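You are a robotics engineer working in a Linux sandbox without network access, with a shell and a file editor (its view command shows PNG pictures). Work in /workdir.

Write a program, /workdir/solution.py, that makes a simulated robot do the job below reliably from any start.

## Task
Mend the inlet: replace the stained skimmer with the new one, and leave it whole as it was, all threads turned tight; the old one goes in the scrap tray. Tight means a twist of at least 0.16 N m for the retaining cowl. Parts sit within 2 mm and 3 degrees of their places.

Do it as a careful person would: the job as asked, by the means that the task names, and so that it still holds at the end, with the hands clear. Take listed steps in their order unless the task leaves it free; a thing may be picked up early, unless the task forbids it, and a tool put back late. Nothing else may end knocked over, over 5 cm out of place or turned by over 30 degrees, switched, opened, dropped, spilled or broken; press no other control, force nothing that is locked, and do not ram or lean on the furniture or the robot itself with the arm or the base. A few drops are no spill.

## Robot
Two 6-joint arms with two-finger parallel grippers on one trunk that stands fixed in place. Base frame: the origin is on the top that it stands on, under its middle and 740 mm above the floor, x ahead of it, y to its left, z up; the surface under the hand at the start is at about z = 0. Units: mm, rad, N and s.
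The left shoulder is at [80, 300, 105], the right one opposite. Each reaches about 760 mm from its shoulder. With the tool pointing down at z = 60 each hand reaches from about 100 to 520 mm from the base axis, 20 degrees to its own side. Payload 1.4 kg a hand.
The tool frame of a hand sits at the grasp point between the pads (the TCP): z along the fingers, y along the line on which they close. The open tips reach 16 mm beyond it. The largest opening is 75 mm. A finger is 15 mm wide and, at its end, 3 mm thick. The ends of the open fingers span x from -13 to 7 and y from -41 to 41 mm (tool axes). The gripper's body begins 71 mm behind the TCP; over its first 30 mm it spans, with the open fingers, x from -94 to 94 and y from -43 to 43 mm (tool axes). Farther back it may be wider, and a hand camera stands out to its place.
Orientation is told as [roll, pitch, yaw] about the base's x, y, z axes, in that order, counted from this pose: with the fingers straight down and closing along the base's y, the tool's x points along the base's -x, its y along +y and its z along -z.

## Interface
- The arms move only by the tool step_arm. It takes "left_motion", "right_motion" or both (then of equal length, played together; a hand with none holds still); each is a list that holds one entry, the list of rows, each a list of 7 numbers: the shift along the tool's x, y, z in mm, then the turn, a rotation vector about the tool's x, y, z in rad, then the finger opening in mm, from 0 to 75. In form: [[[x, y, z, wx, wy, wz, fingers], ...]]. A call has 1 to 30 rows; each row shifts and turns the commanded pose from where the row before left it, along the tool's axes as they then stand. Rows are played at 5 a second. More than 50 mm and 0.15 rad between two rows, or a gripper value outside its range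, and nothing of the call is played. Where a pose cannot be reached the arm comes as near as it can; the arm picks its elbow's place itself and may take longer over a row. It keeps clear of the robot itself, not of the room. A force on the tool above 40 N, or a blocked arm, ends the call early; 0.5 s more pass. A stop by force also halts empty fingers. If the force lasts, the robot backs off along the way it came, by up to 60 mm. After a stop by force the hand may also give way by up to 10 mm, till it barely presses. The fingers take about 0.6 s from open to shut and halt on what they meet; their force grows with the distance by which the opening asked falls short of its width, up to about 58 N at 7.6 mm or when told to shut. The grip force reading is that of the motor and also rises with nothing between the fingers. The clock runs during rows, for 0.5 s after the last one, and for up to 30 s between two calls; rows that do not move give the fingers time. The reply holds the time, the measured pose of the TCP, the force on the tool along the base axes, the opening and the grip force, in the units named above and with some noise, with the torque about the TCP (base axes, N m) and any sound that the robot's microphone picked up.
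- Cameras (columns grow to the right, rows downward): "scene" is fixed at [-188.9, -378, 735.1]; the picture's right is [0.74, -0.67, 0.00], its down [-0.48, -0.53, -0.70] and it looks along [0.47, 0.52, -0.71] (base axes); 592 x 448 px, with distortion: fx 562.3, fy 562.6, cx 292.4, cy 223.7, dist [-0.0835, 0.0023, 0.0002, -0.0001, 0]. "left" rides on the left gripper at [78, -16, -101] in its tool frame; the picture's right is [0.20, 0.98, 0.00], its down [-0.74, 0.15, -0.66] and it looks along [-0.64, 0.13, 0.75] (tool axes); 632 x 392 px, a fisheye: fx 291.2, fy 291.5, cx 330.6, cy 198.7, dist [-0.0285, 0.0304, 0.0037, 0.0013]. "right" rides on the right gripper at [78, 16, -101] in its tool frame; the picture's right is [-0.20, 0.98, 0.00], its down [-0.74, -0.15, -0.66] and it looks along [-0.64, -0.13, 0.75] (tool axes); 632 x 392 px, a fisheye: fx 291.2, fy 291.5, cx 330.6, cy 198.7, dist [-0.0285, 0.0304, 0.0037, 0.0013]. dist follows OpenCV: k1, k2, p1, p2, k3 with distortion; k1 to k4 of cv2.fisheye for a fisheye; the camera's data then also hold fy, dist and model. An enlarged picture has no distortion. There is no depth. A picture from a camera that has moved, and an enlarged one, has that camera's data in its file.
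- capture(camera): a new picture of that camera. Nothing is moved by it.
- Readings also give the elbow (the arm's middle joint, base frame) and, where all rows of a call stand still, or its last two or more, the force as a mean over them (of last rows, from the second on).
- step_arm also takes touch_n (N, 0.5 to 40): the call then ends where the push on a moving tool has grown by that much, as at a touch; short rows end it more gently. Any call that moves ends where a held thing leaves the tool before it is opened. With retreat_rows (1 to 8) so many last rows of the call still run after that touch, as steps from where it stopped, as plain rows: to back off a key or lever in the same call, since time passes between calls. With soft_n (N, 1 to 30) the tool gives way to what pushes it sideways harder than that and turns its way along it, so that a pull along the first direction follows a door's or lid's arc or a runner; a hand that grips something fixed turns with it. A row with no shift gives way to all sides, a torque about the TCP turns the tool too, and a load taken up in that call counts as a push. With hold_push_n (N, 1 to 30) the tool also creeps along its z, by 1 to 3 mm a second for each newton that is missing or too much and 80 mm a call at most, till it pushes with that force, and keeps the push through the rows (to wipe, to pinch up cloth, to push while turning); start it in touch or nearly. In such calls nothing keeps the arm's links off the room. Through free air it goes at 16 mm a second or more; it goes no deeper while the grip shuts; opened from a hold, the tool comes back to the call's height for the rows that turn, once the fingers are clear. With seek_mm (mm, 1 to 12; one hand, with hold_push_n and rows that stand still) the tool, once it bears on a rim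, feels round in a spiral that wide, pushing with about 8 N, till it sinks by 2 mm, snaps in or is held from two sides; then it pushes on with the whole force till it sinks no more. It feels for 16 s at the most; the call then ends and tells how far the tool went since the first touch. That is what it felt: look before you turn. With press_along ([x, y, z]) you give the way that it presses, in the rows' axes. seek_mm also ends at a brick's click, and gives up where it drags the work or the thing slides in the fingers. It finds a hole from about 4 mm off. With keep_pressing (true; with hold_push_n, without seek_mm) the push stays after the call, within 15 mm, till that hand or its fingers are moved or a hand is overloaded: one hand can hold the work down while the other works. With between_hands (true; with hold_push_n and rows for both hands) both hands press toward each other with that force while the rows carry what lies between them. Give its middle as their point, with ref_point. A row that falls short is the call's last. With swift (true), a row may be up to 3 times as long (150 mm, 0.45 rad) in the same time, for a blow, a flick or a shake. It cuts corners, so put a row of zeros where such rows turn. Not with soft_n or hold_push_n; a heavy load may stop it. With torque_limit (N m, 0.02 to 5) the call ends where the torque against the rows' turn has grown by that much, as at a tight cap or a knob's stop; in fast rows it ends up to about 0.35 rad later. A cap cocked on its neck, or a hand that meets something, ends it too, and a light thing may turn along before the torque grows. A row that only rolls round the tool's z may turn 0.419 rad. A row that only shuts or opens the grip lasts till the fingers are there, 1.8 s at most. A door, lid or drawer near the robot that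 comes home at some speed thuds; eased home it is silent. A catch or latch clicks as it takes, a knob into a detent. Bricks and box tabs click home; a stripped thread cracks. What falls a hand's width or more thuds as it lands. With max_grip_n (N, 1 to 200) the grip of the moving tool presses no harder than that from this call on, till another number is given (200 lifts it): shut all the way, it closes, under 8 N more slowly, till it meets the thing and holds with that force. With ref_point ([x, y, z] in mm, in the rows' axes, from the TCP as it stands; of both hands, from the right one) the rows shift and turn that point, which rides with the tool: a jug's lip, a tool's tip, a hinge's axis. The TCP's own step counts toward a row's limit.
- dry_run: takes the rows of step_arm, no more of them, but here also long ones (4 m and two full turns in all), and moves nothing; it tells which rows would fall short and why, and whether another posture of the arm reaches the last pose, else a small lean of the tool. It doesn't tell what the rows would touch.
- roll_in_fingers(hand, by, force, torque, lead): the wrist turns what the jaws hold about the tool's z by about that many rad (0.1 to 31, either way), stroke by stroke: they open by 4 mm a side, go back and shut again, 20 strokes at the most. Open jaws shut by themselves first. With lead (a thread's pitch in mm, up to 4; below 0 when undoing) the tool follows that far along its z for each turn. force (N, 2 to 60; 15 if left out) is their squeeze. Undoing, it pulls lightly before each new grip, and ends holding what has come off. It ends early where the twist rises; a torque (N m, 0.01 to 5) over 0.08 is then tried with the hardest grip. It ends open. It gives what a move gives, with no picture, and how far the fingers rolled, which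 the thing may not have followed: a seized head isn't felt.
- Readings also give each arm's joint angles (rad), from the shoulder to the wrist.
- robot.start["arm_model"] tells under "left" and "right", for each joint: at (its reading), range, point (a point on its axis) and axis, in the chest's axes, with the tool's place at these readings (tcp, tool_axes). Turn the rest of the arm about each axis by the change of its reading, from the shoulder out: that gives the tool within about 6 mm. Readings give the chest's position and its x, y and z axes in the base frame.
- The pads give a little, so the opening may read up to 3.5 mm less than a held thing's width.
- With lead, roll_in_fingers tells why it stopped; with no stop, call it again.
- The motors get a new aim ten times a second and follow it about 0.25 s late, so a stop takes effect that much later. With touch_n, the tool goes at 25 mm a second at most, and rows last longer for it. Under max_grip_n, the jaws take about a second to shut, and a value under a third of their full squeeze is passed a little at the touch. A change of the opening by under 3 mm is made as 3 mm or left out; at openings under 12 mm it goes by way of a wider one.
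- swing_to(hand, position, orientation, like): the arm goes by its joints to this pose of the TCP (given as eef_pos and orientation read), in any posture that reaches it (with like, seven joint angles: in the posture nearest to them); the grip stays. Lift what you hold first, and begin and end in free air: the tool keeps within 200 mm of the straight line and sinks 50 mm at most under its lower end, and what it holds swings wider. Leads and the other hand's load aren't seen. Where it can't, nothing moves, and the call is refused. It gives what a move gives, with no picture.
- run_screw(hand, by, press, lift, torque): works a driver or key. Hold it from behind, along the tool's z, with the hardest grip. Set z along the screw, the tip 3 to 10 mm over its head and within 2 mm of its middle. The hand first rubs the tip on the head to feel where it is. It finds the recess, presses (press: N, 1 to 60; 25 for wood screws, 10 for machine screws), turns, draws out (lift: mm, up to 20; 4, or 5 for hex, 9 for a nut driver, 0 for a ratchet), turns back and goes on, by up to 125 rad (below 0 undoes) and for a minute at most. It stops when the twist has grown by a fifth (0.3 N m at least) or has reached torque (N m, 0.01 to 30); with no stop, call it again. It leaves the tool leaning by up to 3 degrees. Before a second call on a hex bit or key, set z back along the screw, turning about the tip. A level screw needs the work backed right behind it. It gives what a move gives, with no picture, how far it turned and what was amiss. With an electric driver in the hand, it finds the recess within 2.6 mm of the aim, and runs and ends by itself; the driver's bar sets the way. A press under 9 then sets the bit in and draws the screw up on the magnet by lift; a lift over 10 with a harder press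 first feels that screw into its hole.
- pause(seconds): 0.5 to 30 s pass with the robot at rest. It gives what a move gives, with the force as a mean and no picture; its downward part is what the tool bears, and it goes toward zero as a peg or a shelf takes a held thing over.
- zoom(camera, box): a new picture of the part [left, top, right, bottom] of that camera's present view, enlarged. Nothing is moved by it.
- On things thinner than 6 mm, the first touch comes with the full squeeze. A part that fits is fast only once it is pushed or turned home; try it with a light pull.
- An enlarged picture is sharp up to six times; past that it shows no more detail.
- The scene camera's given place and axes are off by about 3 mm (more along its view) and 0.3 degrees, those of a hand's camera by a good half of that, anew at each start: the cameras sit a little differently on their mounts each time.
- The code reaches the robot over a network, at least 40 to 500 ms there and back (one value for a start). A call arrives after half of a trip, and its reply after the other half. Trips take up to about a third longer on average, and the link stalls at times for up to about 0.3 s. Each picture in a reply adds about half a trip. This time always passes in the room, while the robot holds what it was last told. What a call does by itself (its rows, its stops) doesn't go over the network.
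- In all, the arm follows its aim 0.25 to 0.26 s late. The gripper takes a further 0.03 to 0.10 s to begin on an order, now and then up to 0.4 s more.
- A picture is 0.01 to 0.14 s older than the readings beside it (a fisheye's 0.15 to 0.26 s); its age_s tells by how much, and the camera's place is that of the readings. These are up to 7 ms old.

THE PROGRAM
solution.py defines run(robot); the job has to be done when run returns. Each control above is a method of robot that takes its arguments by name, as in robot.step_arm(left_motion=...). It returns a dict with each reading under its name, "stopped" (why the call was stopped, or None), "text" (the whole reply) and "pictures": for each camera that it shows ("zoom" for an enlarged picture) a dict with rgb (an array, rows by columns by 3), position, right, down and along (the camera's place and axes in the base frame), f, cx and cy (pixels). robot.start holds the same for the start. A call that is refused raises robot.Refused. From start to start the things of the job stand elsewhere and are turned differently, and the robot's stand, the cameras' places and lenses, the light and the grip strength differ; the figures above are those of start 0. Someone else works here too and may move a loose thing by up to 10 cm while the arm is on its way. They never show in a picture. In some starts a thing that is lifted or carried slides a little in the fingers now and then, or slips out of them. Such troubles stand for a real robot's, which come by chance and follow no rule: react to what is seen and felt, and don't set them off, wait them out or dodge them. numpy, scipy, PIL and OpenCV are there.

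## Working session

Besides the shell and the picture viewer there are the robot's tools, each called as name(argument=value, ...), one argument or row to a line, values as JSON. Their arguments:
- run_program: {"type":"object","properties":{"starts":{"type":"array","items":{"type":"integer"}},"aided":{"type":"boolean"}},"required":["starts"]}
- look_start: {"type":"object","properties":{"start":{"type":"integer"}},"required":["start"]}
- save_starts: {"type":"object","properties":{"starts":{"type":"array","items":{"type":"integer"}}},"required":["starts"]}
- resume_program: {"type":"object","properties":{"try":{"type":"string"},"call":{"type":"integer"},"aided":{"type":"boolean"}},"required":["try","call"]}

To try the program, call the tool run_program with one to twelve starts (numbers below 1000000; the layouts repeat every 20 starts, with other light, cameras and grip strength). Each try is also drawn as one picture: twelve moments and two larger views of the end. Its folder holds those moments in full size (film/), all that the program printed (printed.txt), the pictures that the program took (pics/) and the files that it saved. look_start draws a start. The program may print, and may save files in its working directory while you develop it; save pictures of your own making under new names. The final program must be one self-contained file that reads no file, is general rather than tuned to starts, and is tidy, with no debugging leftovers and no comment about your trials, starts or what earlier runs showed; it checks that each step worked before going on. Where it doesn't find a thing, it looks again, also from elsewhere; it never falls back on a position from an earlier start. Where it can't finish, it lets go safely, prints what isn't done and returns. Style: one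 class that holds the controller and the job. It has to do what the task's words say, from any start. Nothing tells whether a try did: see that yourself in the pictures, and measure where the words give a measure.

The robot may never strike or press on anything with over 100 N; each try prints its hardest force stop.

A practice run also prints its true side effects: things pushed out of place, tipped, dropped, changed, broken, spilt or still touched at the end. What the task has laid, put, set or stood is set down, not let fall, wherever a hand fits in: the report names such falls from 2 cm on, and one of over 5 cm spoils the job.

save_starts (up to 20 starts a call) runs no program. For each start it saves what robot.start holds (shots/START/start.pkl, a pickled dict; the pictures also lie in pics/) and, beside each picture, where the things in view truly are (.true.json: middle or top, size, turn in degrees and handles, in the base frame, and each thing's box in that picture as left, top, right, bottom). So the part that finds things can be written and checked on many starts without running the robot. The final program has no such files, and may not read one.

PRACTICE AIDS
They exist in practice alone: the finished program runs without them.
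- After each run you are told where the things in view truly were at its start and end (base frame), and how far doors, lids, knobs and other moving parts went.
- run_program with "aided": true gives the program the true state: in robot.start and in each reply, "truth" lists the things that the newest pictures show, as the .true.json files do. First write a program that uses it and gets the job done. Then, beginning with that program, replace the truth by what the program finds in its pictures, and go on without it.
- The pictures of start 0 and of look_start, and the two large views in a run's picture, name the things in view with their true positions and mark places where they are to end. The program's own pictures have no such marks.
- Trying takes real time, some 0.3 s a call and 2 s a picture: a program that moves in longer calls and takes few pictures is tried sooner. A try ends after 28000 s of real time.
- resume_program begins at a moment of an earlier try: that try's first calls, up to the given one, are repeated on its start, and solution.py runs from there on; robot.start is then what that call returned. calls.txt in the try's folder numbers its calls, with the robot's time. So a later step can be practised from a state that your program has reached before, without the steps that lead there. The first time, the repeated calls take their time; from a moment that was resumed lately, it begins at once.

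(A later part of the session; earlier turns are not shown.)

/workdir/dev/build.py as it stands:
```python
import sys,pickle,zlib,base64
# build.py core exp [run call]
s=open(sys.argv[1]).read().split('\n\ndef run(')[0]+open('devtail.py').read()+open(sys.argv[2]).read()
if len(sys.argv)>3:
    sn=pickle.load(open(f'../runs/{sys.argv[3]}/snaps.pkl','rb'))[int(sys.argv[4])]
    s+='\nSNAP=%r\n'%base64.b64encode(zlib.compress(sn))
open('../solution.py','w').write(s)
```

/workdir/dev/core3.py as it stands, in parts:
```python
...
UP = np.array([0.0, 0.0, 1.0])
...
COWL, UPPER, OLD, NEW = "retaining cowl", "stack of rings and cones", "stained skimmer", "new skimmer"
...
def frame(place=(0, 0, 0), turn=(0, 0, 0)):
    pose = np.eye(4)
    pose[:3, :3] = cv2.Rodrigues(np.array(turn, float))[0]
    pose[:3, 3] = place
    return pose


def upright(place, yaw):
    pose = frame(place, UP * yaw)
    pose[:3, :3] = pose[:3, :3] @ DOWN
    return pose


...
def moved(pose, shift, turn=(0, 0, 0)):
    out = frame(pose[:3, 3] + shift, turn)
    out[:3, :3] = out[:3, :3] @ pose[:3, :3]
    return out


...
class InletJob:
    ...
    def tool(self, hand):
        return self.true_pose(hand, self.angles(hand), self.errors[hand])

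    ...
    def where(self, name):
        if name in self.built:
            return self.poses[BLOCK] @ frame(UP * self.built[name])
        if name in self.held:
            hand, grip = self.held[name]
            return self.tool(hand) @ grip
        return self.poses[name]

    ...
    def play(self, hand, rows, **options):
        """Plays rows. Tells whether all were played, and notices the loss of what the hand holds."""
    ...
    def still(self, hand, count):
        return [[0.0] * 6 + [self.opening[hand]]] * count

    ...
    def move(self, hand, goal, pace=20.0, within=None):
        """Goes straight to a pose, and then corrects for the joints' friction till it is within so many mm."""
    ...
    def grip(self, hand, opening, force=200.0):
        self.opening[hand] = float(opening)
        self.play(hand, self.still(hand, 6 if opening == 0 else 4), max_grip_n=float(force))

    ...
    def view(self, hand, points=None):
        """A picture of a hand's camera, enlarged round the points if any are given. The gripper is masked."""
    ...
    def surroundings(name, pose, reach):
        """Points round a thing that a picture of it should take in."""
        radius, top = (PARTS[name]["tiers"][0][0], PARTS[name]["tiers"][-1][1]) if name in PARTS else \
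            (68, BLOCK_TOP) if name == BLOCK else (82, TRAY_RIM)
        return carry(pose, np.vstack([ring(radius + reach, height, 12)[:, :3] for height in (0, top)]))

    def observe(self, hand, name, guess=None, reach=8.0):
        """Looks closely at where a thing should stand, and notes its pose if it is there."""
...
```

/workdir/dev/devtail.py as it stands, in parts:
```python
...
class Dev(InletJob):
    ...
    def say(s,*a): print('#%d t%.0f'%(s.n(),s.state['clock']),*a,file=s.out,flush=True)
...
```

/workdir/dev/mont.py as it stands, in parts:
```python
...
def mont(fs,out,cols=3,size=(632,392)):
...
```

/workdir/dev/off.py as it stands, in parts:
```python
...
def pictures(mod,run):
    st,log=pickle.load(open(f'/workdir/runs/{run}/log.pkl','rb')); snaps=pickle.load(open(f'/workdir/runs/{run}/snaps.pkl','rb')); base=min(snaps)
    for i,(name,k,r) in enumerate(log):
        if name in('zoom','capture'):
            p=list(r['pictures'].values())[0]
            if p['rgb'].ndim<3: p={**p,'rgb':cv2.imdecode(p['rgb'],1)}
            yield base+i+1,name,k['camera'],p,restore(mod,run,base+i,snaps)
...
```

View /workdir/pics/m.png

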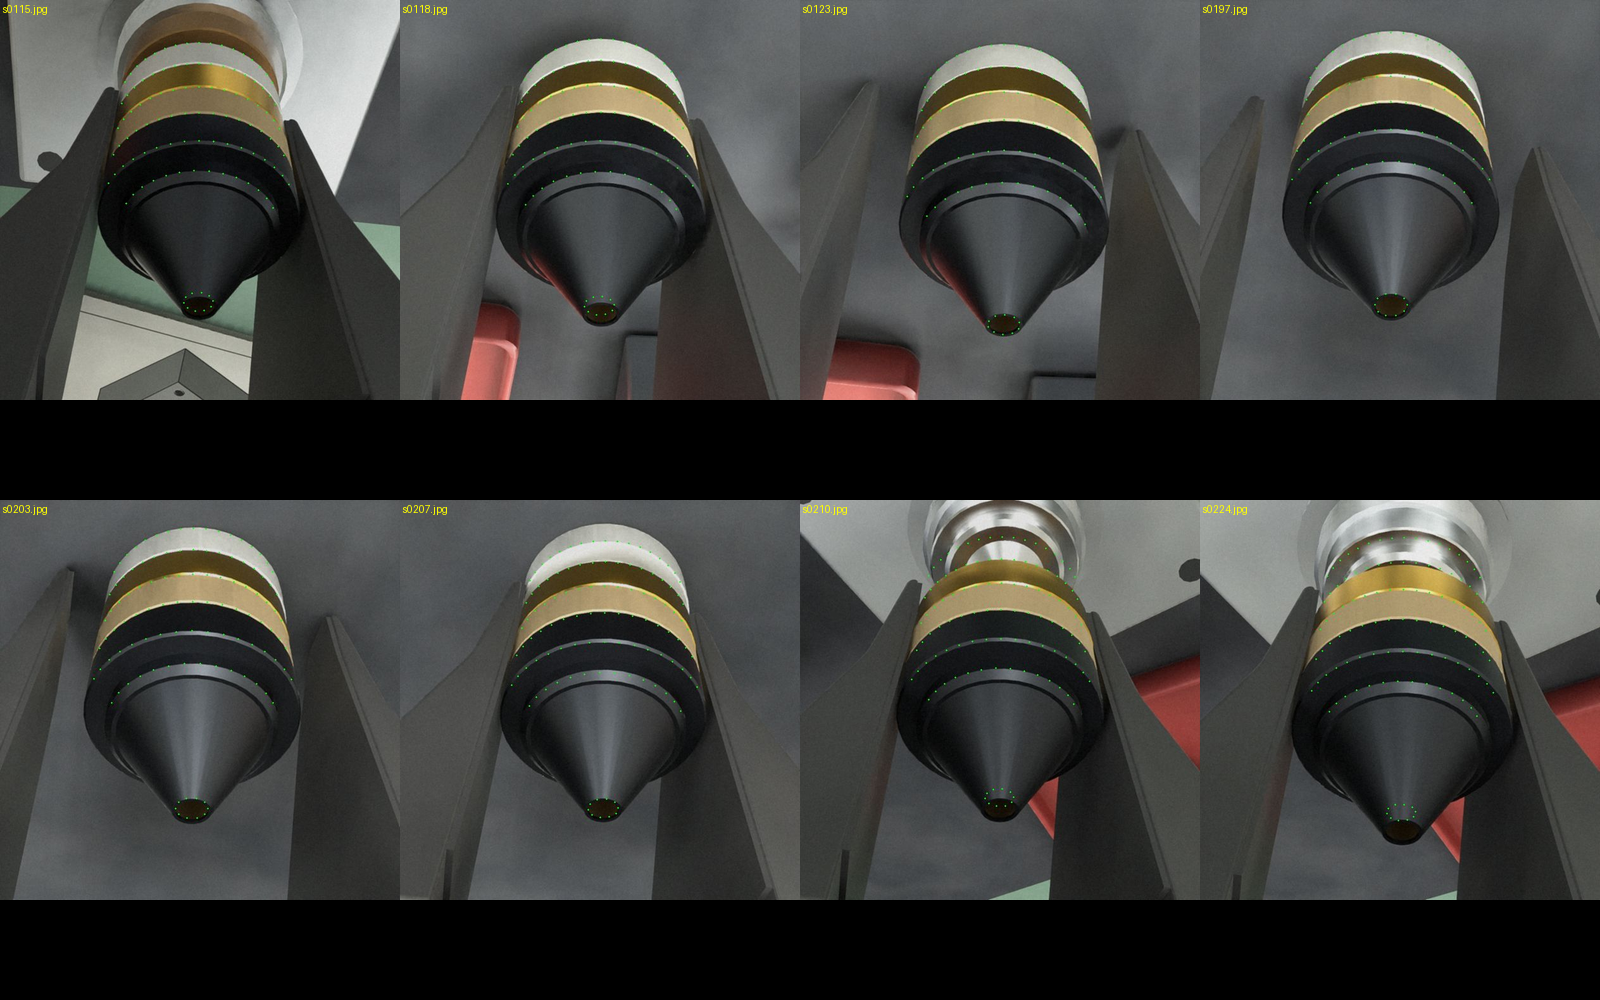

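```bash
cd /workdir/dev; for r in 016_start0 016_start17; do grep "max_grip_n': 30\|max_grip_n': 200.0} l.* 5[0-9]\.[0-9] q" ../runs/$r/dev.txt | cut -c1-170; echo; done; grep -v "  \. \|fit inlet blo ok" ../runs/016_start17/dev.txt | cut -c1-170 | sed -n '58,200p'
```

```text
#27 t49   . 6 rows {'max_grip_n': 200.0} l [285.9  -7.   57.7] [  -0.1    0.2 -152. ] F [-2.3, 4.4, -0.4] -0.04 w 52.9 57.9 q1.14
#36 t69   . 6 rows {'max_grip_n': 30.0} l [285.6  -7.3  58.3] [   0.2    0.1 -152.2] F [-0.3, 0.3, 0.2] -0.04 w 52.7 28.3 q1.13
#45 t89   . 6 rows {'max_grip_n': 30.0} l [286.   -7.4  59.6] [  -0.2   -0.  -152. ] F [-1.0, 2.5, 0.4] 0.01 w 53.4 28.3 q1.15
#54 t109   . 6 rows {'max_grip_n': 30.0} l [285.8  -7.1  59.6] [   0.     0.1 -152.1] F [-1.6, 1.5, -0.2] -0.01 w 53.5 28.7 q1.14
#63 t130   . 6 rows {'max_grip_n': 30.0} l [286.2  -6.8  61.3] [   0.2    0.1 -152.2] F [-0.1, 1.2, -0.1] -0.01 w 53.2 28.1 q1.15
#75 t153   . 6 rows {'max_grip_n': 30.0} l [285.4  -7.3  61.5] [  -0.2    0.1 -152.1] F [-0.2, 0.9, 0.4] 0.0 w 52.9 29.0 q1.15
#112 t208   . 6 rows {'max_grip_n': 30.0} l [286.   -7.7  70.5] [ 0.1 -0.  -3.5] F [-0.1, 0.1, 0.7] 0.02 w 37.5 28.6 q1.25
#142 t257   . 6 rows {'max_grip_n': 30.0} r [298.7 -14.9  61.4] [-0.1  0.  20. ] F [0.1, 0.6, -1.0] 0.03 w 36.9 27.5 q1.26
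#170 t298   . 6 rows {'max_grip_n': 30.0} l [259.3 185.2  21.1] [  -0.1   -0.2 -129.2] F [-0.3, 0.9, 0.7] 0.02 w 37.1 28.2 q0.89
#204 t340   . 6 rows {'max_grip_n': 30.0} l [138.4 -73.9  18.3] [  -0.1   -0.1 -138.2] F [0.8, -0.4, 0.3] -0.02 w 36.9 27.9 q1.05

#28 t55   . 6 rows {'max_grip_n': 200.0} l [303.7  97.7  57.8] [  -0.    -0.1 -138.4] F [0.3, -0.7, 0.6] 0.05 w 52.9 56.9 q1.12
#42 t82   . 6 rows {'max_grip_n': 30.0} l [302.8  97.   58.2] [   0.3    0.1 -138.1] F [0.8, -0.7, -0.3] 0.01 w 53.3 27.7 q1.12
#53 t106   . 6 rows {'max_grip_n': 30.0} l [303.3  97.1  59. ] [   0.1    0.  -138.4] F [2.0, -1.1, 0.1] 0.03 w 53.3 27.0 q1.12
#64 t130   . 6 rows {'max_grip_n': 30.0} l [303.6  97.6  59.8] [   0.1    0.1 -138.2] F [-0.4, 0.2, -0.1] -0.02 w 53.3 28.3 q1.13
#76 t155   . 6 rows {'max_grip_n': 30.0} l [303.1  97.   60.7] [  -0.2    0.2 -138.1] F [-0.6, -0.5, 0.3] -0.04 w 53.6 28.0 q1.14
#86 t178   . 6 rows {'max_grip_n': 30.0} l [303.5  97.5  61.7] [  -0.1   -0.1 -138.5] F [-0.4, 0.7, 0.2] -0.01 w 53.3 27.9 q1.14
#120 t235   . 6 rows {'max_grip_n': 30.0} l [302.5  96.7  70.2] [-0.1  0.1  0.6] F [0.3, -0.1, -0.1] -0.04 w 37.7 28.3 q1.21
#157 t295   . 6 rows {'max_grip_n': 30.0} r [303.1  91.3  61.4] [ -0.4  -0.  -42. ] F [-0.3, -1.8, -0.3] -0.03 w 37.0 27.4 q1.43
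#190 t345   . 6 rows {'max_grip_n': 30.0} l [311.9 256.6  20.6] [ 0.1 -0.4 40.6] F [-0.4, 0.6, 0.4] 0.0 w 36.6 27.5 q0.95
#241 t407   . 6 rows {'max_grip_n': 30.0} l [195.2  22.7  17.8] [-0. -0. 26.] F [0.5, 0.2, -0.5] 0.0 w 37.4 28.1 q0.96
#279 t455   . 6 rows {'max_grip_n': 30.0} l [181.1 113.7  22. ] [-0.4  0.1  2.8] F [-1.1, -0.5, -0.2] -0.01 w 53.3 28.0 q0.95
#321 t517   . 6 rows {'max_grip_n': 30.0} l [303.2  96.5  60.5] [ 0.1  0.  59.2] F [2.8, -1.0, 1.2] -0.05 w 53.6 28.2 q1.13
#332 t541   . 6 rows {'max_grip_n': 30.0} l [302.9  96.   59.8] [-0.3  0.1 58.9] F [0.1, 0.5, 0.3] 0.01 w 53.3 28.7 q1.13
#342 t563   . 6 rows {'max_grip_n': 30.0} l [303.7  97.1  58.6] [-0.3 -0.1 59. ] F [1.8, -1.5, 1.4] -0.02 w 53.3 28.7 q1.12
#353 t593   . 6 rows {'max_grip_n': 30.0} l [303.9  97.9  57.8] [-0.   0.1 59. ] F [0.2, 0.2, 0.9] -0.01 w 53.3 27.6 q1.12
#363 t620   . 6 rows {'max_grip_n': 200.0} l [303.8  97.6  56.8] [-0.2  0.  24.7] F [0.3, -3.4, 0.8] -0.04 w 52.9 56.9 q1.14
#410 t670   . 6 rows {'max_grip_n': 30.0} l [304.1  97.5  56.9] [-0.   0.1 59.2] F [-1.4, 0.6, 0.4] 0.03 w 53.3 28.2 q1.12
#419 t683   . 6 rows {'max_grip_n': 200.0} l [304.2  97.1  57.2] [ 0.1  0.1 24. ] F [-3.1, 1.7, 0.2] 0.15 w 52.9 56.8 q1.15

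#125 t242 < free_place [196.2   22.27   0.  ]
#125 t242 > set_down stack of rings and cones [196.2   22.27   0.  ]
#127 t246   fit stack of  ok 0.58/66 [197.2  24.4  13.3] d [-0.1  0.   0.3] tilt 0.7 yaw -3.7 true [183.0, 18.0] 12.0 1 -94.0
#132 t254   fit stack of  ok 0.64/81 [194.8  22.3   2.1] d [-0.2  0.1  1.3] tilt 0.4 yaw -0.0 true [181.0, 17.0] 0.0 0 -94.0
#133 t257 > hand_over_to_right
#135 t263 > calibrate right
#138 t268   learn 0.1 [ 0.  -0.6 -0.5 -0.4 -0.1 -0.  -0.1 -0.1 -0. ] [307.82  84.31]
#140 t270   learn 1.5 [-0.  -0.2 -0.3 -2.9 -1.7 -2.7  0.  -0.1  0.1] [303.65  91.85]
#142 t274   learn 1.6 [ 0.  -0.5 -0.6 -3.  -1.5 -1.5  0.1 -0.1  0.2] [306.83  92.43]
#144 t277   learn 2.0 [-0.  -1.  -0.1 -3.7 -1.5 -4.2  0.1 -0.   0. ] [303.68  91.33]
#144 t277 > scrap_skimmer right
#144 t277 > straddle right stained skimmer
#157 t295 > raise_off stained skimmer
#160 t299   fit stained s ok 0.79/119 [303.8  90.2  50. ] d [ 1.2 -0.9 -0.3] tilt 0.3 yaw -42.0 true [290.0, 90.0] 50.0 0 -90.0
#163 t306   fit scrap tra ok 0.90/46 [267.6 -83.5  -0.4] d [16.  15.9 -2.1] tilt 0.1 yaw 106.9 true [251.0, -82.0] 0.0 0 -74.0
#165 t308   fit scrap tra ok 1.00/50 [266.1 -82.6   1. ] d [-1.4  0.9  1.4] tilt 0.0 yaw 107.0 true [251.0, -82.0] 0.0 0 -74.0
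#165 t308 > set_down stained skimmer [266.13 -82.64   4.96]
#167 t310   fit stained s ok 0.75/112 [265.5 -83.4  17.7] d [-0. -0. -0.] tilt 0.2 yaw 6.6 true [251.0, -84.0] 18.0 0 -42.0
#172 t319   fit stained s ok 0.69/111 [265.3 -81.3   3.8] d [0.1 0.3 0.2] tilt 0.4 yaw -0.0 true [250.0, -82.0] 4.0 0 -42.0
#174 t321   fit scrap tra ok 1.00/51 [266.  -81.7   1. ] d [-0.1  1.   0.1] tilt 0.0 yaw 107.1 true [251.0, -82.0] 0.0 0 -74.0
#174 t321 > hand_over_to_left
#177 t328 > fit_part left new skimmer
#177 t328 > straddle left new skimmer
#178 t328   fit spares tr ok 0.79/66 [303.8 278.3   0.3] d [ 0.9 -0.8 -0.5] tilt 0.0 yaw 91.2 true [293.0, 272.0] 0.0 0 -89.0
#179 t328   scan new skimmer 0.75 [[312.0, 256.0, 4.0], [352.0, 269.0, 4.0], [401.0, 147.0, 0.0]]
#180 t328   fit new skimm ok 0.90/145 [312.7 256.7   2. ] d [ 0.9  0.8 -2. ] tilt 0.4 yaw -0.0 true [301.0, 250.0] 4.0 0 26.0
#183 t335   fit new skimm ok 0.81/131 [312.3 257.8   2.3] d [-0.4  1.1  0.2] tilt 0.3 yaw -0.0 true [301.0, 250.0] 4.0 0 26.0
#185 t337   fit new skimm ok 0.73/118 [312.3 257.6   2.7] d [ 0.  -0.2  0.4] tilt 0.5 yaw -0.0 true [301.0, 250.0] 4.0 0 26.0
#188 t340   fit new skimm ok 0.71/114 [312.1 257.    2.7] d [-0.2 -0.6 -0. ] tilt 0.7 yaw -0.0 true [301.0, 250.0] 4.0 0 26.0
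#190 t345 > raise_off new skimmer
#193 t348   fit new skimm ok 0.74/112 [312.4 257.1  10.2] d [-0.3  0.1  0.2] tilt 0.5 yaw 40.5 true [301.0, 250.0] 11.0 0 26.0
#193 t348 > seat new skimmer 44.0
#197 t355   fit new skimm ok 0.68/102 [301.1  91.2  55.7] d [0. 0. 0.] tilt 0.3 yaw 39.4 true [288.0, 84.0] 57.0 0 25.0
#201 t359   fit new skimm ok 0.67/101 [302.9  95.9  50.6] d [-0.1 -0.1  0.2] tilt 0.5 yaw 39.7 true [289.0, 88.0] 51.0 0 25.0
#205 t362   fit new skimm FAIL 0.21/33 [306.3  97.4  39.4] d [ 2.1 -0.4 -8.8] tilt 1.9 yaw 39.8 true [290.0, 90.0] 49.0 0 25.0
#205 t362   fit new skimm FAIL 0.21/33 [306.3  97.4  39.4] d [ 2.1 -0.4 -8.8] tilt 1.9 yaw 39.8 true [290.0, 90.0] 49.0 0 25.0
#205 t362 !! seat RuntimeError('the new skimmer does not sit in the fingers as it should')
#205 t362 !! fit_part RuntimeError('the new skimmer does not sit in the fingers as it should')
#205 t362 > fit_part left new skimmer
#205 t362 > seat new skimmer 44.0
#209 t367   fit new skimm ok 0.68/102 [304.6  97.3  55. ] d [ 0.2  0.2 -0.2] tilt 0.6 yaw 40.1 true [291.0, 90.0] 56.0 0 26.0
#215 t373   fit new skimm ok 0.71/106 [302.7  95.8  50.9] d [-0.2 -0.2  0.3] tilt 0.2 yaw 40.7 true [289.0, 88.0] 51.0 0 26.0
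#222 t380   fit new skimm ok 0.73/110 [303.2  97.6  48.3] d [ 0.1  0.  -0.1] tilt 0.1 yaw 40.6 true [290.0, 90.0] 49.0 0 26.0
#226 t385   fit new skimm ok 0.69/104 [303.5  97.   42.4] d [ 0.   0.2 -0.1] tilt 0.3 yaw 40.5 true [290.0, 90.0] 44.0 0 26.0
#229 t388   fit new skimm ok 0.61/99 [303.5  96.5  42.8] d [ 0.7  0.3 -0.5] tilt 0.4 yaw 0.6 true [290.0, 90.0] 44.0 0 26.0
#230 t391 > fit_part left stack of rings and cones
#230 t391 > straddle left stack of rings and cones
#234 t396   fit stack of  ok 0.72/95 [196.6  23.5   0.9] d [ 1.8  1.2 -1.2] tilt 0.2 yaw -0.0 true [181.0, 17.0] 0.0 0 -94.0
#237 t401   fit stack of  ok 0.67/80 [195.   22.7   0.4] d [-1.6 -0.8 -0.5] tilt 0.2 yaw -0.0 true [181.0, 17.0] 0.0 0 -94.0
#240 t404   fit stack of  ok 0.60/76 [194.7  22.6   1.1] d [-0.3 -0.1  0.7] tilt 0.2 yaw -0.0 true [181.0, 17.0] 0.0 0 -94.0
#241 t407 > raise_off stack of rings and cones
#244 t410   fit stack of  ok 0.65/72 [194.6  23.4   6.1] d [ 0.4  0.6 -1.3] tilt 1.5 yaw 25.9 true [180.0, 17.0] 6.0 0 -94.0
#244 t410 > seat stack of rings and cones 53.0
#247 t416   fit stack of  ok 0.70/78 [303.2  96.3  74.6] d [-0.  -0.1  0.7] tilt 1.2 yaw 30.1 true [289.0, 88.0] 75.0 1 -90.0
#251 t419   fit stack of  ok 0.66/76 [304.2  98.7  65.9] d [ 0.8  0.8 -2.9] tilt 1.3 yaw 30.3 true [289.0, 90.0] 70.0 0 -90.0
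#255 t423   fit stack of  ok 0.66/76 [303.3  98.2  59.6] d [-0.  -0.   0.1] tilt 0.0 yaw 30.2 true [289.0, 90.0] 63.0 2 -90.0
#260 t428   fit stack of  ok 0.66/77 [302.9  97.3  58.3] d [-0.2 -0.1  0.5] tilt 0.1 yaw 30.4 true [288.0, 89.0] 61.0 1 -90.0
#264 t434   fit stack of  ok 0.72/82 [303.4  96.7  49.7] d [-0.2 -0.3  0.6] tilt 0.6 yaw 30.4 true [290.0, 89.0] 53.0 0 -90.0
#267 t436   fit stack of  ok 0.71/89 [302.9  96.   52.2] d [ 0.2 -0.2 -0.5] tilt 0.3 yaw 0.6 true [290.0, 89.0] 53.0 0 -90.0
#268 t440 > screw_cowl left
#268 t440 > straddle left retaining cowl
#271 t444   fit retaining ok 0.88/99 [180.1 113.2  -0.1] d [ 0.1  0.3 -0. ] tilt 0.4 yaw -0.0 true [166.0, 107.0] 0.0 0 -47.0
#275 t449   fit retaining ok 0.92/96 [180.7 113.4   0.2] d [0.7 0.2 0.3] tilt 0.3 yaw -0.0 true [166.0, 107.0] 0.0 0 -47.0
#278 t452   fit retaining ok 0.93/97 [180.5 113.5   0.1] d [-0.3  0.1 -0.1] tilt 0.4 yaw -0.0 true [166.0, 107.0] 0.0 0 -47.0
#279 t455 > raise_off retaining cowl
#282 t459   fit retaining ok 0.97/84 [180.9 114.6   7.2] d [-0.1  0.6 -0.1] tilt 0.4 yaw 2.8 true [167.0, 108.0] 7.0 0 -47.0
#282 t459 > seat retaining cowl 40.5 1.02
#286 t466   fit retaining ok 0.90/78 [302.2  94.7 115.8] d [-0.   0.1 -0.1] tilt 0.5 yaw 58.4 true [288.0, 86.0] 117.0 0 9.0
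#290 t469   fit retaining ok 0.89/77 [303.2  98.6 112.9] d [-0.1 -0.1  0.1] tilt 0.4 yaw 58.6 true [289.0, 91.0] 113.0 1 9.0
#293 t472   fit retaining ok 0.92/81 [303.8  97.4  95.2] d [ 0.2  0.2 -0.1] tilt 0.2 yaw 58.4 true [290.0, 90.0] 96.0 0 9.0
#296 t476   fit retaining ok 0.93/82 [303.2  96.3  74.4] d [-0.  -0.1  0. ] tilt 0.4 yaw 58.9 true [290.0, 89.0] 75.0 1 9.0
#301 t483   fit retaining ok 0.92/81 [303.   97.   47.1] d [-0.1 -0.1  0.1] tilt 0.1 yaw 58.8 true [289.0, 89.0] 47.0 0 9.0
#304 t485   fit retaining ok 0.93/81 [303.5  97.2  45.7] d [ 0. -0.  0.] tilt 0.1 yaw 58.8 true [289.0, 89.0] 46.0 0 9.0
#308 t491   fit retaining ok 0.88/76 [303.7  98.   38.9] d [-0.1  0.1 -0.2] tilt 0.3 yaw 58.6 true [290.0, 90.0] 40.0 0 9.0
#308 t491 > cowl_rise left
#310 t491   fit retaining ok 0.91/77 [303.7  98.   38.9] d [ 0.2  0.6 -0.1] tilt 0.3 yaw 0.8 true [290.0, 90.0] 40.0 0 9.0
#310 t491 < cowl_rise 3.490901449499205
#310 t491 > turn_cowl -3.44 0.13
#311 t499 < turn_cowl -3.431235388168669
#311 t499 > cowl_rise left
#313 t499   fit retaining ok 0.92/79 [303.2  97.1  38.8] d [-0.2 -0.5 -0.7] tilt 0.6 yaw 0.7 true [290.0, 90.0] 39.0 0 172.0
#313 t499 < cowl_rise 2.787647174872383
#321 t517 > turn_cowl -3.44 0.13
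#322 t523 < turn_cowl -3.441588340249299
#322 t523 > cowl_rise left
#324 t523   fit retaining ok 0.84/76 [302.8  96.6  38.1] d [-0.2 -0.6 -0.8] tilt 0.5 yaw 0.6 true [290.0, 90.0] 38.0 0 -25.0
#324 t523 < cowl_rise 1.9872758222246674
#332 t541 > turn_cowl -3.44 0.13
#333 t547 < turn_cowl -3.429173538150056
#333 t547 > cowl_rise left
#335 t547   fit retaining ok 0.84/72 [302.9  96.4  37.2] d [-0.1 -0.5 -0.8] tilt 0.6 yaw 0.6 true [290.0, 90.0] 38.0 0 141.0
#335 t547 < cowl_rise 1.1919091123821062
#342 t563 > turn_cowl -3.44 0.06
#344 t577 < turn_cowl -3.442042272527291
#344 t577 > cowl_rise left
#346 t577   fit retaining ok 0.79/69 [303.5  97.   36.5] d [-0.3 -0.6 -0.8] tilt 0.5 yaw 0.8 true [290.0, 90.0] 37.0 0 -57.0
#346 t577 < cowl_rise 0.3585069694799543
#353 t593 > turn_cowl -3.44 0.06
#355 t607 < turn_cowl -3.420089526955491
#355 t607 > cowl_rise left
#357 t607   fit retaining ok 0.77/68 [303.4  96.6  35.5] d [-0.2 -0.6 -0.9] tilt 0.5 yaw 0.7 true [290.0, 90.0] 36.0 0 107.0
#357 t607 < cowl_rise -0.5004914334280315
#357 t607 > tighten_cowl left
#364 t620 > turn_cowl -0.04 0.03
#365 t622 < turn_cowl -0.04826458495894137
#366 t622 > turn_cowl -0.04 0.03
#367 t624 < turn_cowl -0.028659930403557965
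#368 t624 > turn_cowl -0.04 0.03
#369 t626 < turn_cowl -0.05226794435244031
#370 t626 > turn_cowl -0.04 0.03
#371 t628 < turn_cowl -0.03552103444519705
#372 t628 > turn_cowl -0.04 0.03
#373 t630 < turn_cowl -0.049054967586742215
#374 t630 > turn_cowl -0.04 0.03
#375 t632 < turn_cowl -0.04184454040574437
#376 t632 > turn_cowl -0.04 0.03
#377 t634 < turn_cowl -0.046001527239020845
#378 t634 > turn_cowl -0.04 0.03
#379 t635 < turn_cowl -0.04093489674374595
#380 t635 > turn_cowl -0.04 0.03
#381 t637 < turn_cowl -0.04493961238009003
#382 t637 > turn_cowl -0.04 0.03
#383 t639 < turn_cowl -0.041870545974709295
#384 t639 > turn_cowl -0.04 0.03
#385 t641 < turn_cowl -0.05205702995646222
#386 t641 > turn_cowl -0.04 0.03
#387 t643 < turn_cowl -0.03262350111655232
#388 t643 > turn_cowl -0.04 0.03
#389 t645 < turn_cowl -0.05009223387448092
#390 t645 > turn_cowl -0.04 0.03
#391 t647 < turn_cowl -0.05001275704647279
#392 t647 > turn_cowl -0.04 0.03
#393 t649 < turn_cowl -0.04473377020219749
#394 t649 > turn_cowl -0.04 0.03
#395 t651 < turn_cowl -0.05297860296832857
#396 t651 > turn_cowl -0.04 0.03
#397 t653 < turn_cowl -0.046941972472216875
#398 t653 > turn_cowl -0.04 0.03
#399 t654 < turn_cowl -0.040789809476391437
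#400 t654 > turn_cowl -0.04 0.03
#401 t656 < turn_cowl -0.04591820705081551
#402 t656 > turn_cowl -0.04 0.03
#403 t658 < turn_cowl -0.043971838924942386
```

```bash
cd /workdir/dev; R=../runs/016_start17; awk -F'[# ]' '($2>=398)' $R/dev.txt | grep -v "turn_cowl" | cut -c1-150; head -8 $R/calls.txt | cut -c1-200; sed -n 203,205p ../runs/016_start0/calls.txt | cut -c1-200
```

```text
#398 t653   fit inlet blo ok 1.00/72 [305.2  97.9  -0. ] d [ 0.   0.  -0.2] tilt 0.0 yaw 0.9 true [290.0, 90.0] 0.0 0 -90.0
#399 t654   . 3 rows  l [305.   97.9  57. ] [ -0.4  -0.  -21.1] F [-4.7, 1.2, -3.0] 0.06 w 52.5 55.8 q1.17
#400 t654   fit inlet blo ok 1.00/73 [305.3  97.9  -0. ] d [0.2 0.  0. ] tilt 0.0 yaw 0.9 true [290.0, 90.0] 0.0 0 -90.0
#401 t656   . 3 rows  l [305.   97.8  57. ] [ -0.4  -0.1 -23.7] F [-3.1, 0.6, -0.9] 0.04 w 52.5 55.8 q1.17
#402 t656   fit inlet blo ok 1.00/72 [305.4  97.8   0. ] d [ 0.1 -0.1  0. ] tilt 0.0 yaw 0.9 true [290.0, 90.0] 0.0 0 -90.0
#403 t658   . 3 rows  l [305.2  98.   57.2] [ -0.4   0.1 -26.2] F [-1.6, -2.9, -1.4] 0.06 w 52.5 54.8 q1.17
#404 t658   fit inlet blo ok 1.00/77 [305.5  97.9   0.3] d [0.1 0.2 0.3] tilt 0.1 yaw 0.9 true [290.0, 90.0] 0.0 0 -90.0
#404 t658 < tighten_cowl False
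#405 t661   . 4 rows {'max_grip_n': 200.0} l [310.  101.5  58. ] [  1.3  -1.  -26.8] F [0.4, -1.0, -1.1] 0.01 w 69.6 0.0 q1.16
#406 t664   . 13 rows  l [307.9  96.8  57.8] [-0.1 -0.4 58.5] F [1.0, 0.0, 0.2] -0.01 w 69.6 0.2 q1.12
#407 t665   . 2 rows  l [305.9  98.1  58.2] [-0.2 -0.2 59.1] F [0.2, -0.6, 0.4] 0.02 w 69.6 0.0 q1.12
#408 t665   fit inlet blo ok 1.00/76 [303.9  97.5  -0.3] d [-1.7 -0.4 -0.6] tilt 0.1 yaw 0.9 true [290.0, 90.0] 0.0 0 -90.0
#409 t667   . 2 rows  l [304.   97.5  57. ] [-0.1 -0.2 59.1] F [1.4, -1.2, -0.1] 0.03 w 69.6 0.2 q1.12
#410 t670   . 6 rows {'max_grip_n': 30.0} l [304.1  97.5  56.9] [-0.   0.1 59.2] F [-1.4, 0.6, 0.4] 0.03 w 53.3 28.2 q1.12
#411 t674   . 30 rows {'torque_limit': 0.25} l [303.7  96.9  56.8] [-0.1  0.4 20.9] F [-0.3, -0.7, 0.2] -0.06 w 53.3 27.7 q1.15
#411 t674   NOTE ['stopped in row 13 (left hand): the torque grew by the amount asked; the commanded pose is now the measured one']
#411 t674 > cowl_rise left
#412 t674   fit inlet blo ok 1.00/79 [303.1  96.9  -0.3] d [-0.8 -0.6  0.1] tilt 0.0 yaw 0.9 true [290.0, 90.0] 0.0 0 -90.0
#413 t674   fit retaining ok 0.78/67 [303.4  97.   34.9] d [ 0.4  0.1 -0.3] tilt 0.1 yaw 0.9 true [290.0, 90.0] 36.0 0 16.0
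#413 t674 < cowl_rise -0.7693558781429459
#413 t674 > tighten_cowl left
#414 t677   . 4 rows {'max_grip_n': 200.0} l [303.8  97.1  56.7] [ 0.   0.5 20.7] F [0.4, 0.2, -0.6] 0.0 w 70.3 0.0 q1.15
#415 t678   . 2 rows  l [303.1  96.1  57.6] [ 0.1  0.1 24.7] F [1.0, 0.2, -0.7] -0.01 w 70.3 0.1 q1.15
#416 t680   . 2 rows  l [303.1  97.5  57. ] [-0.1 -0.1 24.5] F [1.3, -0.5, 0.2] 0.02 w 70.3 0.1 q1.14
#417 t680   fit inlet blo ok 1.00/70 [303.8  97.3   0.1] d [0.7 0.3 0.3] tilt 0.0 yaw 0.9 true [290.0, 90.0] 0.0 0 -90.0
#418 t681   . 2 rows  l [304.1  97.   57.3] [-0.1 -0.1 24.4] F [0.3, 0.7, -0.6] 0.03 w 70.3 0.0 q1.14
#419 t683   . 6 rows {'max_grip_n': 200.0} l [304.2  97.1  57.2] [ 0.1  0.1 24. ] F [-3.1, 1.7, 0.2] 0.15 w 52.9 56.8 q1.15
#420 t683   fit inlet blo ok 1.00/86 [303.4  97.2  -0.4] d [-0.4 -0.1 -0.4] tilt 0.1 yaw 0.8 true [290.0, 90.0] 0.0 0 -90.0
#421 t685   . 3 rows  l [303.5  96.6  57.1] [ 0.2  0.2 23. ] F [-3.3, 2.2, -0.1] 0.28 w 52.9 56.8 q1.15
#422 t685   fit inlet blo ok 0.99/83 [302.7  96.7  -0.5] d [-0.7 -0.5 -0.1] tilt 0.1 yaw 0.5 true [290.0, 90.0] 0.0 0 -90.0
#423 t687   . 3 rows  l [303.5  96.5  57.1] [ 0.1  0.1 21. ] F [-2.6, 0.9, -1.1] 0.31 w 52.9 56.3 q1.15
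#424 t687   fit inlet blo ok 1.00/82 [302.8  96.6  -0.4] d [ 0.1 -0.1  0.1] tilt 0.1 yaw 0.5 true [290.0, 90.0] 0.0 0 -90.0
#425 t689   . 3 rows  l [303.3  96.3  56.9] [ 0.1 -0.1 17.9] F [-1.0, 2.1, 2.7] 0.35 w 52.9 56.5 q1.15
#426 t689   fit inlet blo ok 1.00/77 [302.6  96.4  -0.6] d [-0.2 -0.2 -0.2] tilt 0.1 yaw 0.4 true [290.0, 90.0] 0.0 0 -90.0
#427 t691   . 3 rows  l [303.2  96.1  56.8] [-0.1 -0.1 16.2] F [0.6, 0.1, 4.8] 0.33 w 52.9 56.4 q1.15
#428 t691   fit inlet blo ok 1.00/75 [302.4  96.2  -0.6] d [-0.1 -0.3 -0. ] tilt 0.0 yaw 0.4 true [290.0, 90.0] 0.0 0 -90.0
#429 t693   . 3 rows  l [303.3  95.8  56.9] [ 0.4 -0.1 15.6] F [-1.1, 5.9, 1.1] 0.79 w 52.9 57.2 q1.15
#430 t693   fit inlet blo ok 1.00/74 [302.6  95.9  -0.5] d [ 0.2 -0.2  0.1] tilt 0.0 yaw 0.0 true [290.0, 90.0] 0.0 0 -90.0
#431 t695   . 3 rows  l [303.3  95.5  56.6] [ 0.3 -0.1 14.4] F [0.0, 4.3, 1.9] 0.94 w 52.9 56.7 q1.16
#432 t695   fit inlet blo ok 1.00/76 [302.7  95.6  -0.7] d [ 0.1 -0.4 -0.2] tilt 0.0 yaw -1.0 true [291.0, 90.0] 0.0 0 -91.0
#433 t697   . 3 rows  l [303.5  95.1  56.7] [ 0.4 -0.  12.3] F [2.6, 3.2, 4.6] 1.07 w 52.9 56.7 q1.16
#434 t697   fit inlet blo ok 1.00/76 [302.8  95.3  -0.6] d [ 0.1 -0.3  0.2] tilt 0.0 yaw -2.7 true [291.0, 90.0] 0.0 0 -93.0
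#434 t697 < tighten_cowl True
#435 t699   . 4 rows {'max_grip_n': 200.0} l [301.5  97.3  55.6] [0.1 0.2 6.7] F [-0.2, 0.8, -0.2] 0.0 w 69.9 0.2 q1.15
#436 t702   . 9 rows  l [301.1  96.4 113.8] [0.  0.  6.3] F [1.9, -0.8, 1.0] 0.02 w 69.9 0.1 q1.37
#436 t702 > let_go
#437 t703   . 2 rows  l [301.9  96.  119.1] [-0.1  0.   6.3] F [-0.6, 0.2, -0.6] 0.01 w 69.9 0.1 q1.39
#438 t706   . 12 rows  l [272.6 300.9 129.2] [ 0.1 -0.  -0. ] F [1.1, -0.6, -0.1] -0.01 w 69.9 0.1 q1.39
#439 t707   . 2 rows  r [ 273.1 -300.   130.4] [-0.1 -0.  -0.2] F [1.1, -0.3, -0.3] 0.0 w 54.0 0.0 q1.40
#439 t707 real 969 cpu 62
1 0.3 s capture
2 6.3 s step_arm
3 6.6 s capture
4 7.3 s zoom
5 10.8 s step_arm
6 13.2 s step_arm
7 16.4 s step_arm
8 16.7 s zoom
203 337.2 s zoom
204 340.0 s step_arm
205 341.9 s step_arm
```

```bash
cd /workdir/dev; cat > e8.py <<'E'
def truth(d):
    d.view('left',d.surroundings(UPPER,d.where(UPPER),8.0))
    return [(t['name'][:5],t['centre'][:2],t['foot_top_z'][0],t['yaw'],t['tilt']) for t in d.state['truth'] if t['name'] in('white spacer ring','sampling cone','beige insulator ring','gas cone')]
def trial(d,yaw,force=30.,dz=0.,dx=0.):
    h='left'; y=np.radians(yaw)
    for i in range(2):
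        T=upright(d.where(UPPER)[:3,3]*[1,1,0]+UP*(18.5+dz),y)@frame([dx,0,0])
        d.move(h,T,8.,1.0)
        if i==0: d.observe(h,UPPER,reach=5.)
    a=truth(d)
    d.grip(h,0,force); w=[]
    for i in range(5): d.play(h,d.still(h,1)); w.append(d.state['left_width'])
    T=d.tool(h); d.move(h,moved(T,6*UP),1.5)
    b=truth(d)
    d.say('TRIAL',yaw,force,dz,dx,'w %.2f'%np.mean(w),'z %.1f'%T[2,3],[x[3] for x in a],'->',[x[3] for x in b],'Z',[x[2] for x in b],b[0][1])
    d.move(h,T,1.5); d.play(h,d.still(h,4),hold_push_n=3.); d.grip(h,54)
def exp(d):
    for yaw in (-138,-131,-124,-117,-110,-103,-96,-89,-82,-75,-60,-45,-8): trial(d,yaw)
    trial(d,-138,200.); trial(d,-138,15.); trial(d,-138,30.,2.); trial(d,-138,30.,4.); trial(d,-138,30.,0,3.); trial(d,-138,30.,0,-3.)
E
python3 build.py core3.py e8.py 016_start0 203
```

```text
(no output)
```

resume_program(
  try="016_start0",
  call=203,
  aided=true,
)

```text
start 0: the program ran to its end; ended at 684 s after 322 calls; force stops 0; side effects: none; picture: runs/017_start0/film.png
truly, at the start (base frame, mm): new skimmer middle [265.0, 184.0, 15.0], turned -12.0 degrees; gas cone middle [290.0, -10.0, 95.0], turned -90.0 degrees; retaining cowl middle [290.0, -10.0, 64.0], turned -90.0 degrees; scrap tray top [274.0, -166.0, 4.0], turned -98.0 degrees; yellow duster middle [408.0, 396.0, 17.0], its own corners [[301.0, 466.0, 1.0], [304.0, 364.0, 1.0], [497.0, 387.0, 1.0], [448.0, 505.0, 1.0]], 33% lying open; scrap tray middle [274.0, -166.0, 8.0], turned -98.0 degrees; spares tray middle [260.0, 166.0, 8.0], turned -81.0 degrees; ion inlet leaflet middle [533.0, -14.0, 133.0], turned -107.0 degrees; inlet block middle [290.0, -10.0, 24.0], turned -90.0 degrees
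truly, at the end (base frame, mm): new skimmer middle [290.0, -10.0, 55.0], turned -16.0 degrees; white spacer ring middle [145.0, -68.0, 7.0], turned -94.0 degrees; sampling cone middle [145.0, -67.0, 20.0], turned -96.0 degrees; beige insulator ring middle [145.0, -67.0, 25.0], turned -95.0 degrees; gas cone middle [145.0, -67.0, 42.0], turned -94.0 degrees; retaining cowl middle [166.0, 12.0, 29.0], turned -35.0 degrees; stained skimmer middle [274.0, -166.0, 15.0], turned -120.0 degrees; scrap tray top [274.0, -166.0, 4.0], turned -98.0 degrees; inlet block middle [290.0, -10.0, 24.0], turned -90.0 degrees; scrap tray middle [274.0, -166.0, 8.0], turned -98.0 degrees; spares tray middle [260.0, 166.0, 8.0], turned -81.0 degrees; ion inlet leaflet middle [533.0, -14.0, 133.0], turned -107.0 degrees
```

```bash
cd /workdir/dev; grep "TRIAL\|fit stack" ../runs/017_start0/dev.txt | cut -c1-170
```

```text
#205 t339   fit stack of  ok 0.57/63 [138.4 -74.3   2.3] d [ 0.7 -0.1  1.2] tilt 0.5 yaw -0.0 true [142.0, -75.0] 0.0 0 -94.0
#215 t348 TRIAL -138 30.0 0.0 0.0 w 36.90 z 19.0 [-94.0, -94.0, -94.0, -94.0] -> [-93.0, -94.0, -94.0, -94.0] Z [0.0, 12.0, 21.0, 30.0] [142.0, -76.0]
#222 t356   fit stack of  ok 0.66/83 [138.8 -72.6   2. ] d [ 0.4  1.6 -0.3] tilt 0.8 yaw 0.0 true [141.0, -74.0] 0.0 0 -93.0
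#232 t366 TRIAL -131 30.0 0.0 0.0 w 37.30 z 18.0 [-93.0, -94.0, -94.0, -94.0] -> [-93.0, -94.0, -94.0, -94.0] Z [5.0, 14.0, 23.0, 32.0] [141.0, -75.0]
#241 t376   fit stack of  ok 0.65/81 [138.  -72.9   0.8] d [-0.7 -0.3 -1.2] tilt 0.4 yaw 0.0 true [142.0, -73.0] 0.0 0 -93.0
#252 t387 TRIAL -124 30.0 0.0 0.0 w 37.50 z 18.1 [-93.0, -94.0, -94.0, -94.0] -> [-93.0, -94.0, -94.0, -94.0] Z [3.0, 12.0, 21.0, 30.0] [142.0, -75.0]
#258 t395   fit stack of  ok 0.67/85 [139.5 -72.8   1.3] d [1.5 0.1 0.6] tilt 0.7 yaw 0.0 true [142.0, -74.0] 0.0 0 -93.0
#269 t406 TRIAL -117 30.0 0.0 0.0 w 37.40 z 19.3 [-93.0, -94.0, -94.0, -94.0] -> [-93.0, -94.0, -94.0, -94.0] Z [2.0, 11.0, 20.0, 29.0] [142.0, -75.0]
#275 t413   fit stack of  ok 0.57/72 [139.1 -72.5   1.1] d [-0.3  0.3 -0.2] tilt 0.5 yaw 0.0 true [142.0, -74.0] 0.0 0 -93.0
#285 t423 TRIAL -110 30.0 0.0 0.0 w 36.90 z 18.7 [-93.0, -94.0, -94.0, -94.0] -> [-95.0, -94.0, -95.0, -95.0] Z [0.0, 12.0, 21.0, 30.0] [144.0, -74.0]
#291 t429   fit stack of  ok 0.58/73 [140.2 -71.9   1.8] d [1.1 0.6 0.6] tilt 0.8 yaw 0.0 true [143.0, -73.0] 0.0 0 -95.0
#301 t440 TRIAL -103 30.0 0.0 0.0 w 37.10 z 17.7 [-95.0, -94.0, -95.0, -95.0] -> [-95.0, -94.0, -95.0, -95.0] Z [4.0, 13.0, 22.0, 31.0] [143.0, -76.0]
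#306 t445   fit stack of  ok 0.56/67 [140.2 -70.3   1.8] d [-0.1  1.7 -0. ] tilt 0.9 yaw 0.0 true [143.0, -72.0] 0.0 0 -95.0
#316 t455 TRIAL -96 30.0 0.0 0.0 w 37.50 z 18.2 [-95.0, -94.0, -95.0, -95.0] -> [-95.0, -94.0, -95.0, -95.0] Z [3.0, 12.0, 21.0, 30.0] [142.0, -72.0]
#322 t462   fit stack of  ok 0.57/72 [138.8 -71.    2. ] d [-1.4 -0.7  0.2] tilt 1.2 yaw 0.0 true [142.0, -73.0] 0.0 0 -95.0
#332 t472 TRIAL -89 30.0 0.0 0.0 w 37.40 z 18.7 [-95.0, -94.0, -95.0, -95.0] -> [-95.0, -94.0, -95.0, -96.0] Z [3.0, 12.0, 21.0, 30.0] [143.0, -74.0]
#338 t480   fit stack of  ok 0.57/68 [140.5 -71.4   1.5] d [ 1.7 -0.4 -0.5] tilt 0.8 yaw 0.0 true [142.0, -73.0] 0.0 0 -95.0
#348 t490 TRIAL -82 30.0 0.0 0.0 w 36.90 z 18.1 [-95.0, -94.0, -95.0, -96.0] -> [-95.0, -94.0, -95.0, -96.0] Z [3.0, 12.0, 21.0, 30.0] [143.0, -74.0]
#354 t497   fit stack of  ok 0.53/64 [141.3 -70.5   1.1] d [ 0.8  0.9 -0.4] tilt 0.4 yaw 0.0 true [143.0, -72.0] 0.0 0 -95.0
#365 t508 TRIAL -75 30.0 0.0 0.0 w 37.10 z 17.9 [-95.0, -94.0, -95.0, -96.0] -> [-95.0, -94.0, -95.0, -95.0] Z [4.0, 13.0, 22.0, 31.0] [145.0, -74.0]
#371 t515   fit stack of  ok 0.58/72 [143.3 -70.3   0.2] d [ 2.   0.3 -0.9] tilt 0.3 yaw 0.0 true [145.0, -72.0] 0.0 0 -95.0
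#383 t527 TRIAL -60 30.0 0.0 0.0 w 37.40 z 18.0 [-95.0, -94.0, -95.0, -95.0] -> [-95.0, -94.0, -95.0, -94.0] Z [3.0, 12.0, 21.0, 30.0] [147.0, -73.0]
#389 t535   fit stack of  ok 0.60/75 [144.4 -68.8   1.7] d [1.1 1.4 1.6] tilt 1.1 yaw 0.0 true [147.0, -71.0] 0.0 0 -95.0
#399 t545 TRIAL -45 30.0 0.0 0.0 w 37.10 z 19.2 [-95.0, -94.0, -95.0, -94.0] -> [-95.0, -94.0, -95.0, -94.0] Z [3.0, 12.0, 21.0, 30.0] [148.0, -71.0]
#405 t552   fit stack of  ok 0.62/77 [145.6 -67.3   1. ] d [ 1.3  1.5 -0.7] tilt 1.1 yaw 0.0 true [147.0, -70.0] 0.0 0 -95.0
#415 t562 TRIAL -8 30.0 0.0 0.0 w 37.50 z 18.4 [-95.0, -94.0, -95.0, -94.0] -> [-95.0, -94.0, -95.0, -94.0] Z [4.0, 13.0, 22.0, 31.0] [147.0, -70.0]
#424 t576   fit stack of  ok 0.65/82 [142.8 -68.7   1.5] d [-2.8 -1.4  0.5] tilt 0.9 yaw 0.0 true [148.0, -69.0] 0.0 0 -95.0
#436 t588 TRIAL -138 200.0 0.0 0.0 w 36.70 z 18.3 [-95.0, -96.0, -96.0, -95.0] -> [-95.0, -96.0, -96.0, -96.0] Z [2.0, 11.0, 20.0, 29.0] [146.0, -70.0]
#441 t593   fit stack of  ok 0.62/78 [144.1 -68.2   1.4] d [ 1.3  0.5 -0.1] tilt 0.9 yaw 0.0 true [146.0, -69.0] 0.0 0 -95.0
#455 t608 TRIAL -138 15.0 0.0 0.0 w 37.30 z 18.3 [-95.0, -96.0, -96.0, -96.0] -> [-94.0, -96.0, -97.0, -96.0] Z [0.0, 12.0, 21.0, 30.0] [147.0, -70.0]
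#462 t616   fit stack of  ok 0.65/82 [143.1 -68.    2.3] d [-1.   0.2  0.9] tilt 1.2 yaw 0.0 true [147.0, -69.0] 0.0 0 -94.0
#472 t626 TRIAL -138 30.0 2.0 0.0 w 37.00 z 20.4 [-94.0, -96.0, -97.0, -96.0] -> [-93.0, -96.0, -96.0, -96.0] Z [0.0, 12.0, 22.0, 31.0] [147.0, -70.0]
#478 t632   fit stack of  ok 0.63/80 [141.2 -66.1   2.3] d [-1.9  2.  -0. ] tilt 1.3 yaw 0.0 true [145.0, -67.0] 0.0 0 -94.0
#488 t642 TRIAL -138 30.0 4.0 0.0 w 36.90 z 22.3 [-94.0, -95.0, -95.0, -94.0] -> [-94.0, -95.0, -95.0, -94.0] Z [0.0, 13.0, 22.0, 31.0] [146.0, -68.0]
#495 t651   fit stack of  ok 0.67/85 [142.6 -65.8   1.4] d [ 1.4  0.2 -0.9] tilt 0.6 yaw 0.0 true [145.0, -67.0] 0.0 0 -94.0
#505 t660 TRIAL -138 30.0 0 3.0 w 36.90 z 18.0 [-94.0, -95.0, -95.0, -94.0] -> [-94.0, -96.0, -95.0, -94.0] Z [0.0, 11.0, 20.0, 29.0] [146.0, -68.0]
#512 t669   fit stack of  ok 0.58/73 [140.5 -66.7   1.2] d [-2.  -0.8 -0.2] tilt 1.0 yaw 0.0 true [145.0, -67.0] 0.0 0 -94.0
#522 t679 TRIAL -138 30.0 0 -3.0 w 36.60 z 18.3 [-94.0, -96.0, -95.0, -94.0] -> [-94.0, -96.0, -95.0, -94.0] Z [4.0, 13.0, 22.0, 31.0] [145.0, -70.0]
```

```bash
cd /workdir/dev; cat > t4.py <<'E'
import core3 as m,off,numpy as np,cv2,mont,time
from core3 import *
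P={n:(name,cam,p,j) for r in ('016_start0',) for n,name,cam,p,j in off.pictures(m,r) if n in(115,195,203,187)}
Q={n:(name,cam,p,j) for r in ('016_start17',) for n,name,cam,p,j in off.pictures(m,r) if n in(205,234,251,264)}
ims=[]
for p in (P[115][2],P[195][2],Q[251][2],Q[205][2]):
    g=(np.clip(p['rgb']/255.,0,1)**0.6*255).astype(np.uint8); print(g.shape,p['f']); ims.append(g)
mont.mont(ims,'/workdir/pics/m.png',2,(700,700))
E
python3 t4.py
```

```text
(632, 632, 3) 965.6
(632, 632, 3) 1276.7
(632, 632, 3) 973.5
(632, 632, 3) 1428.9
```

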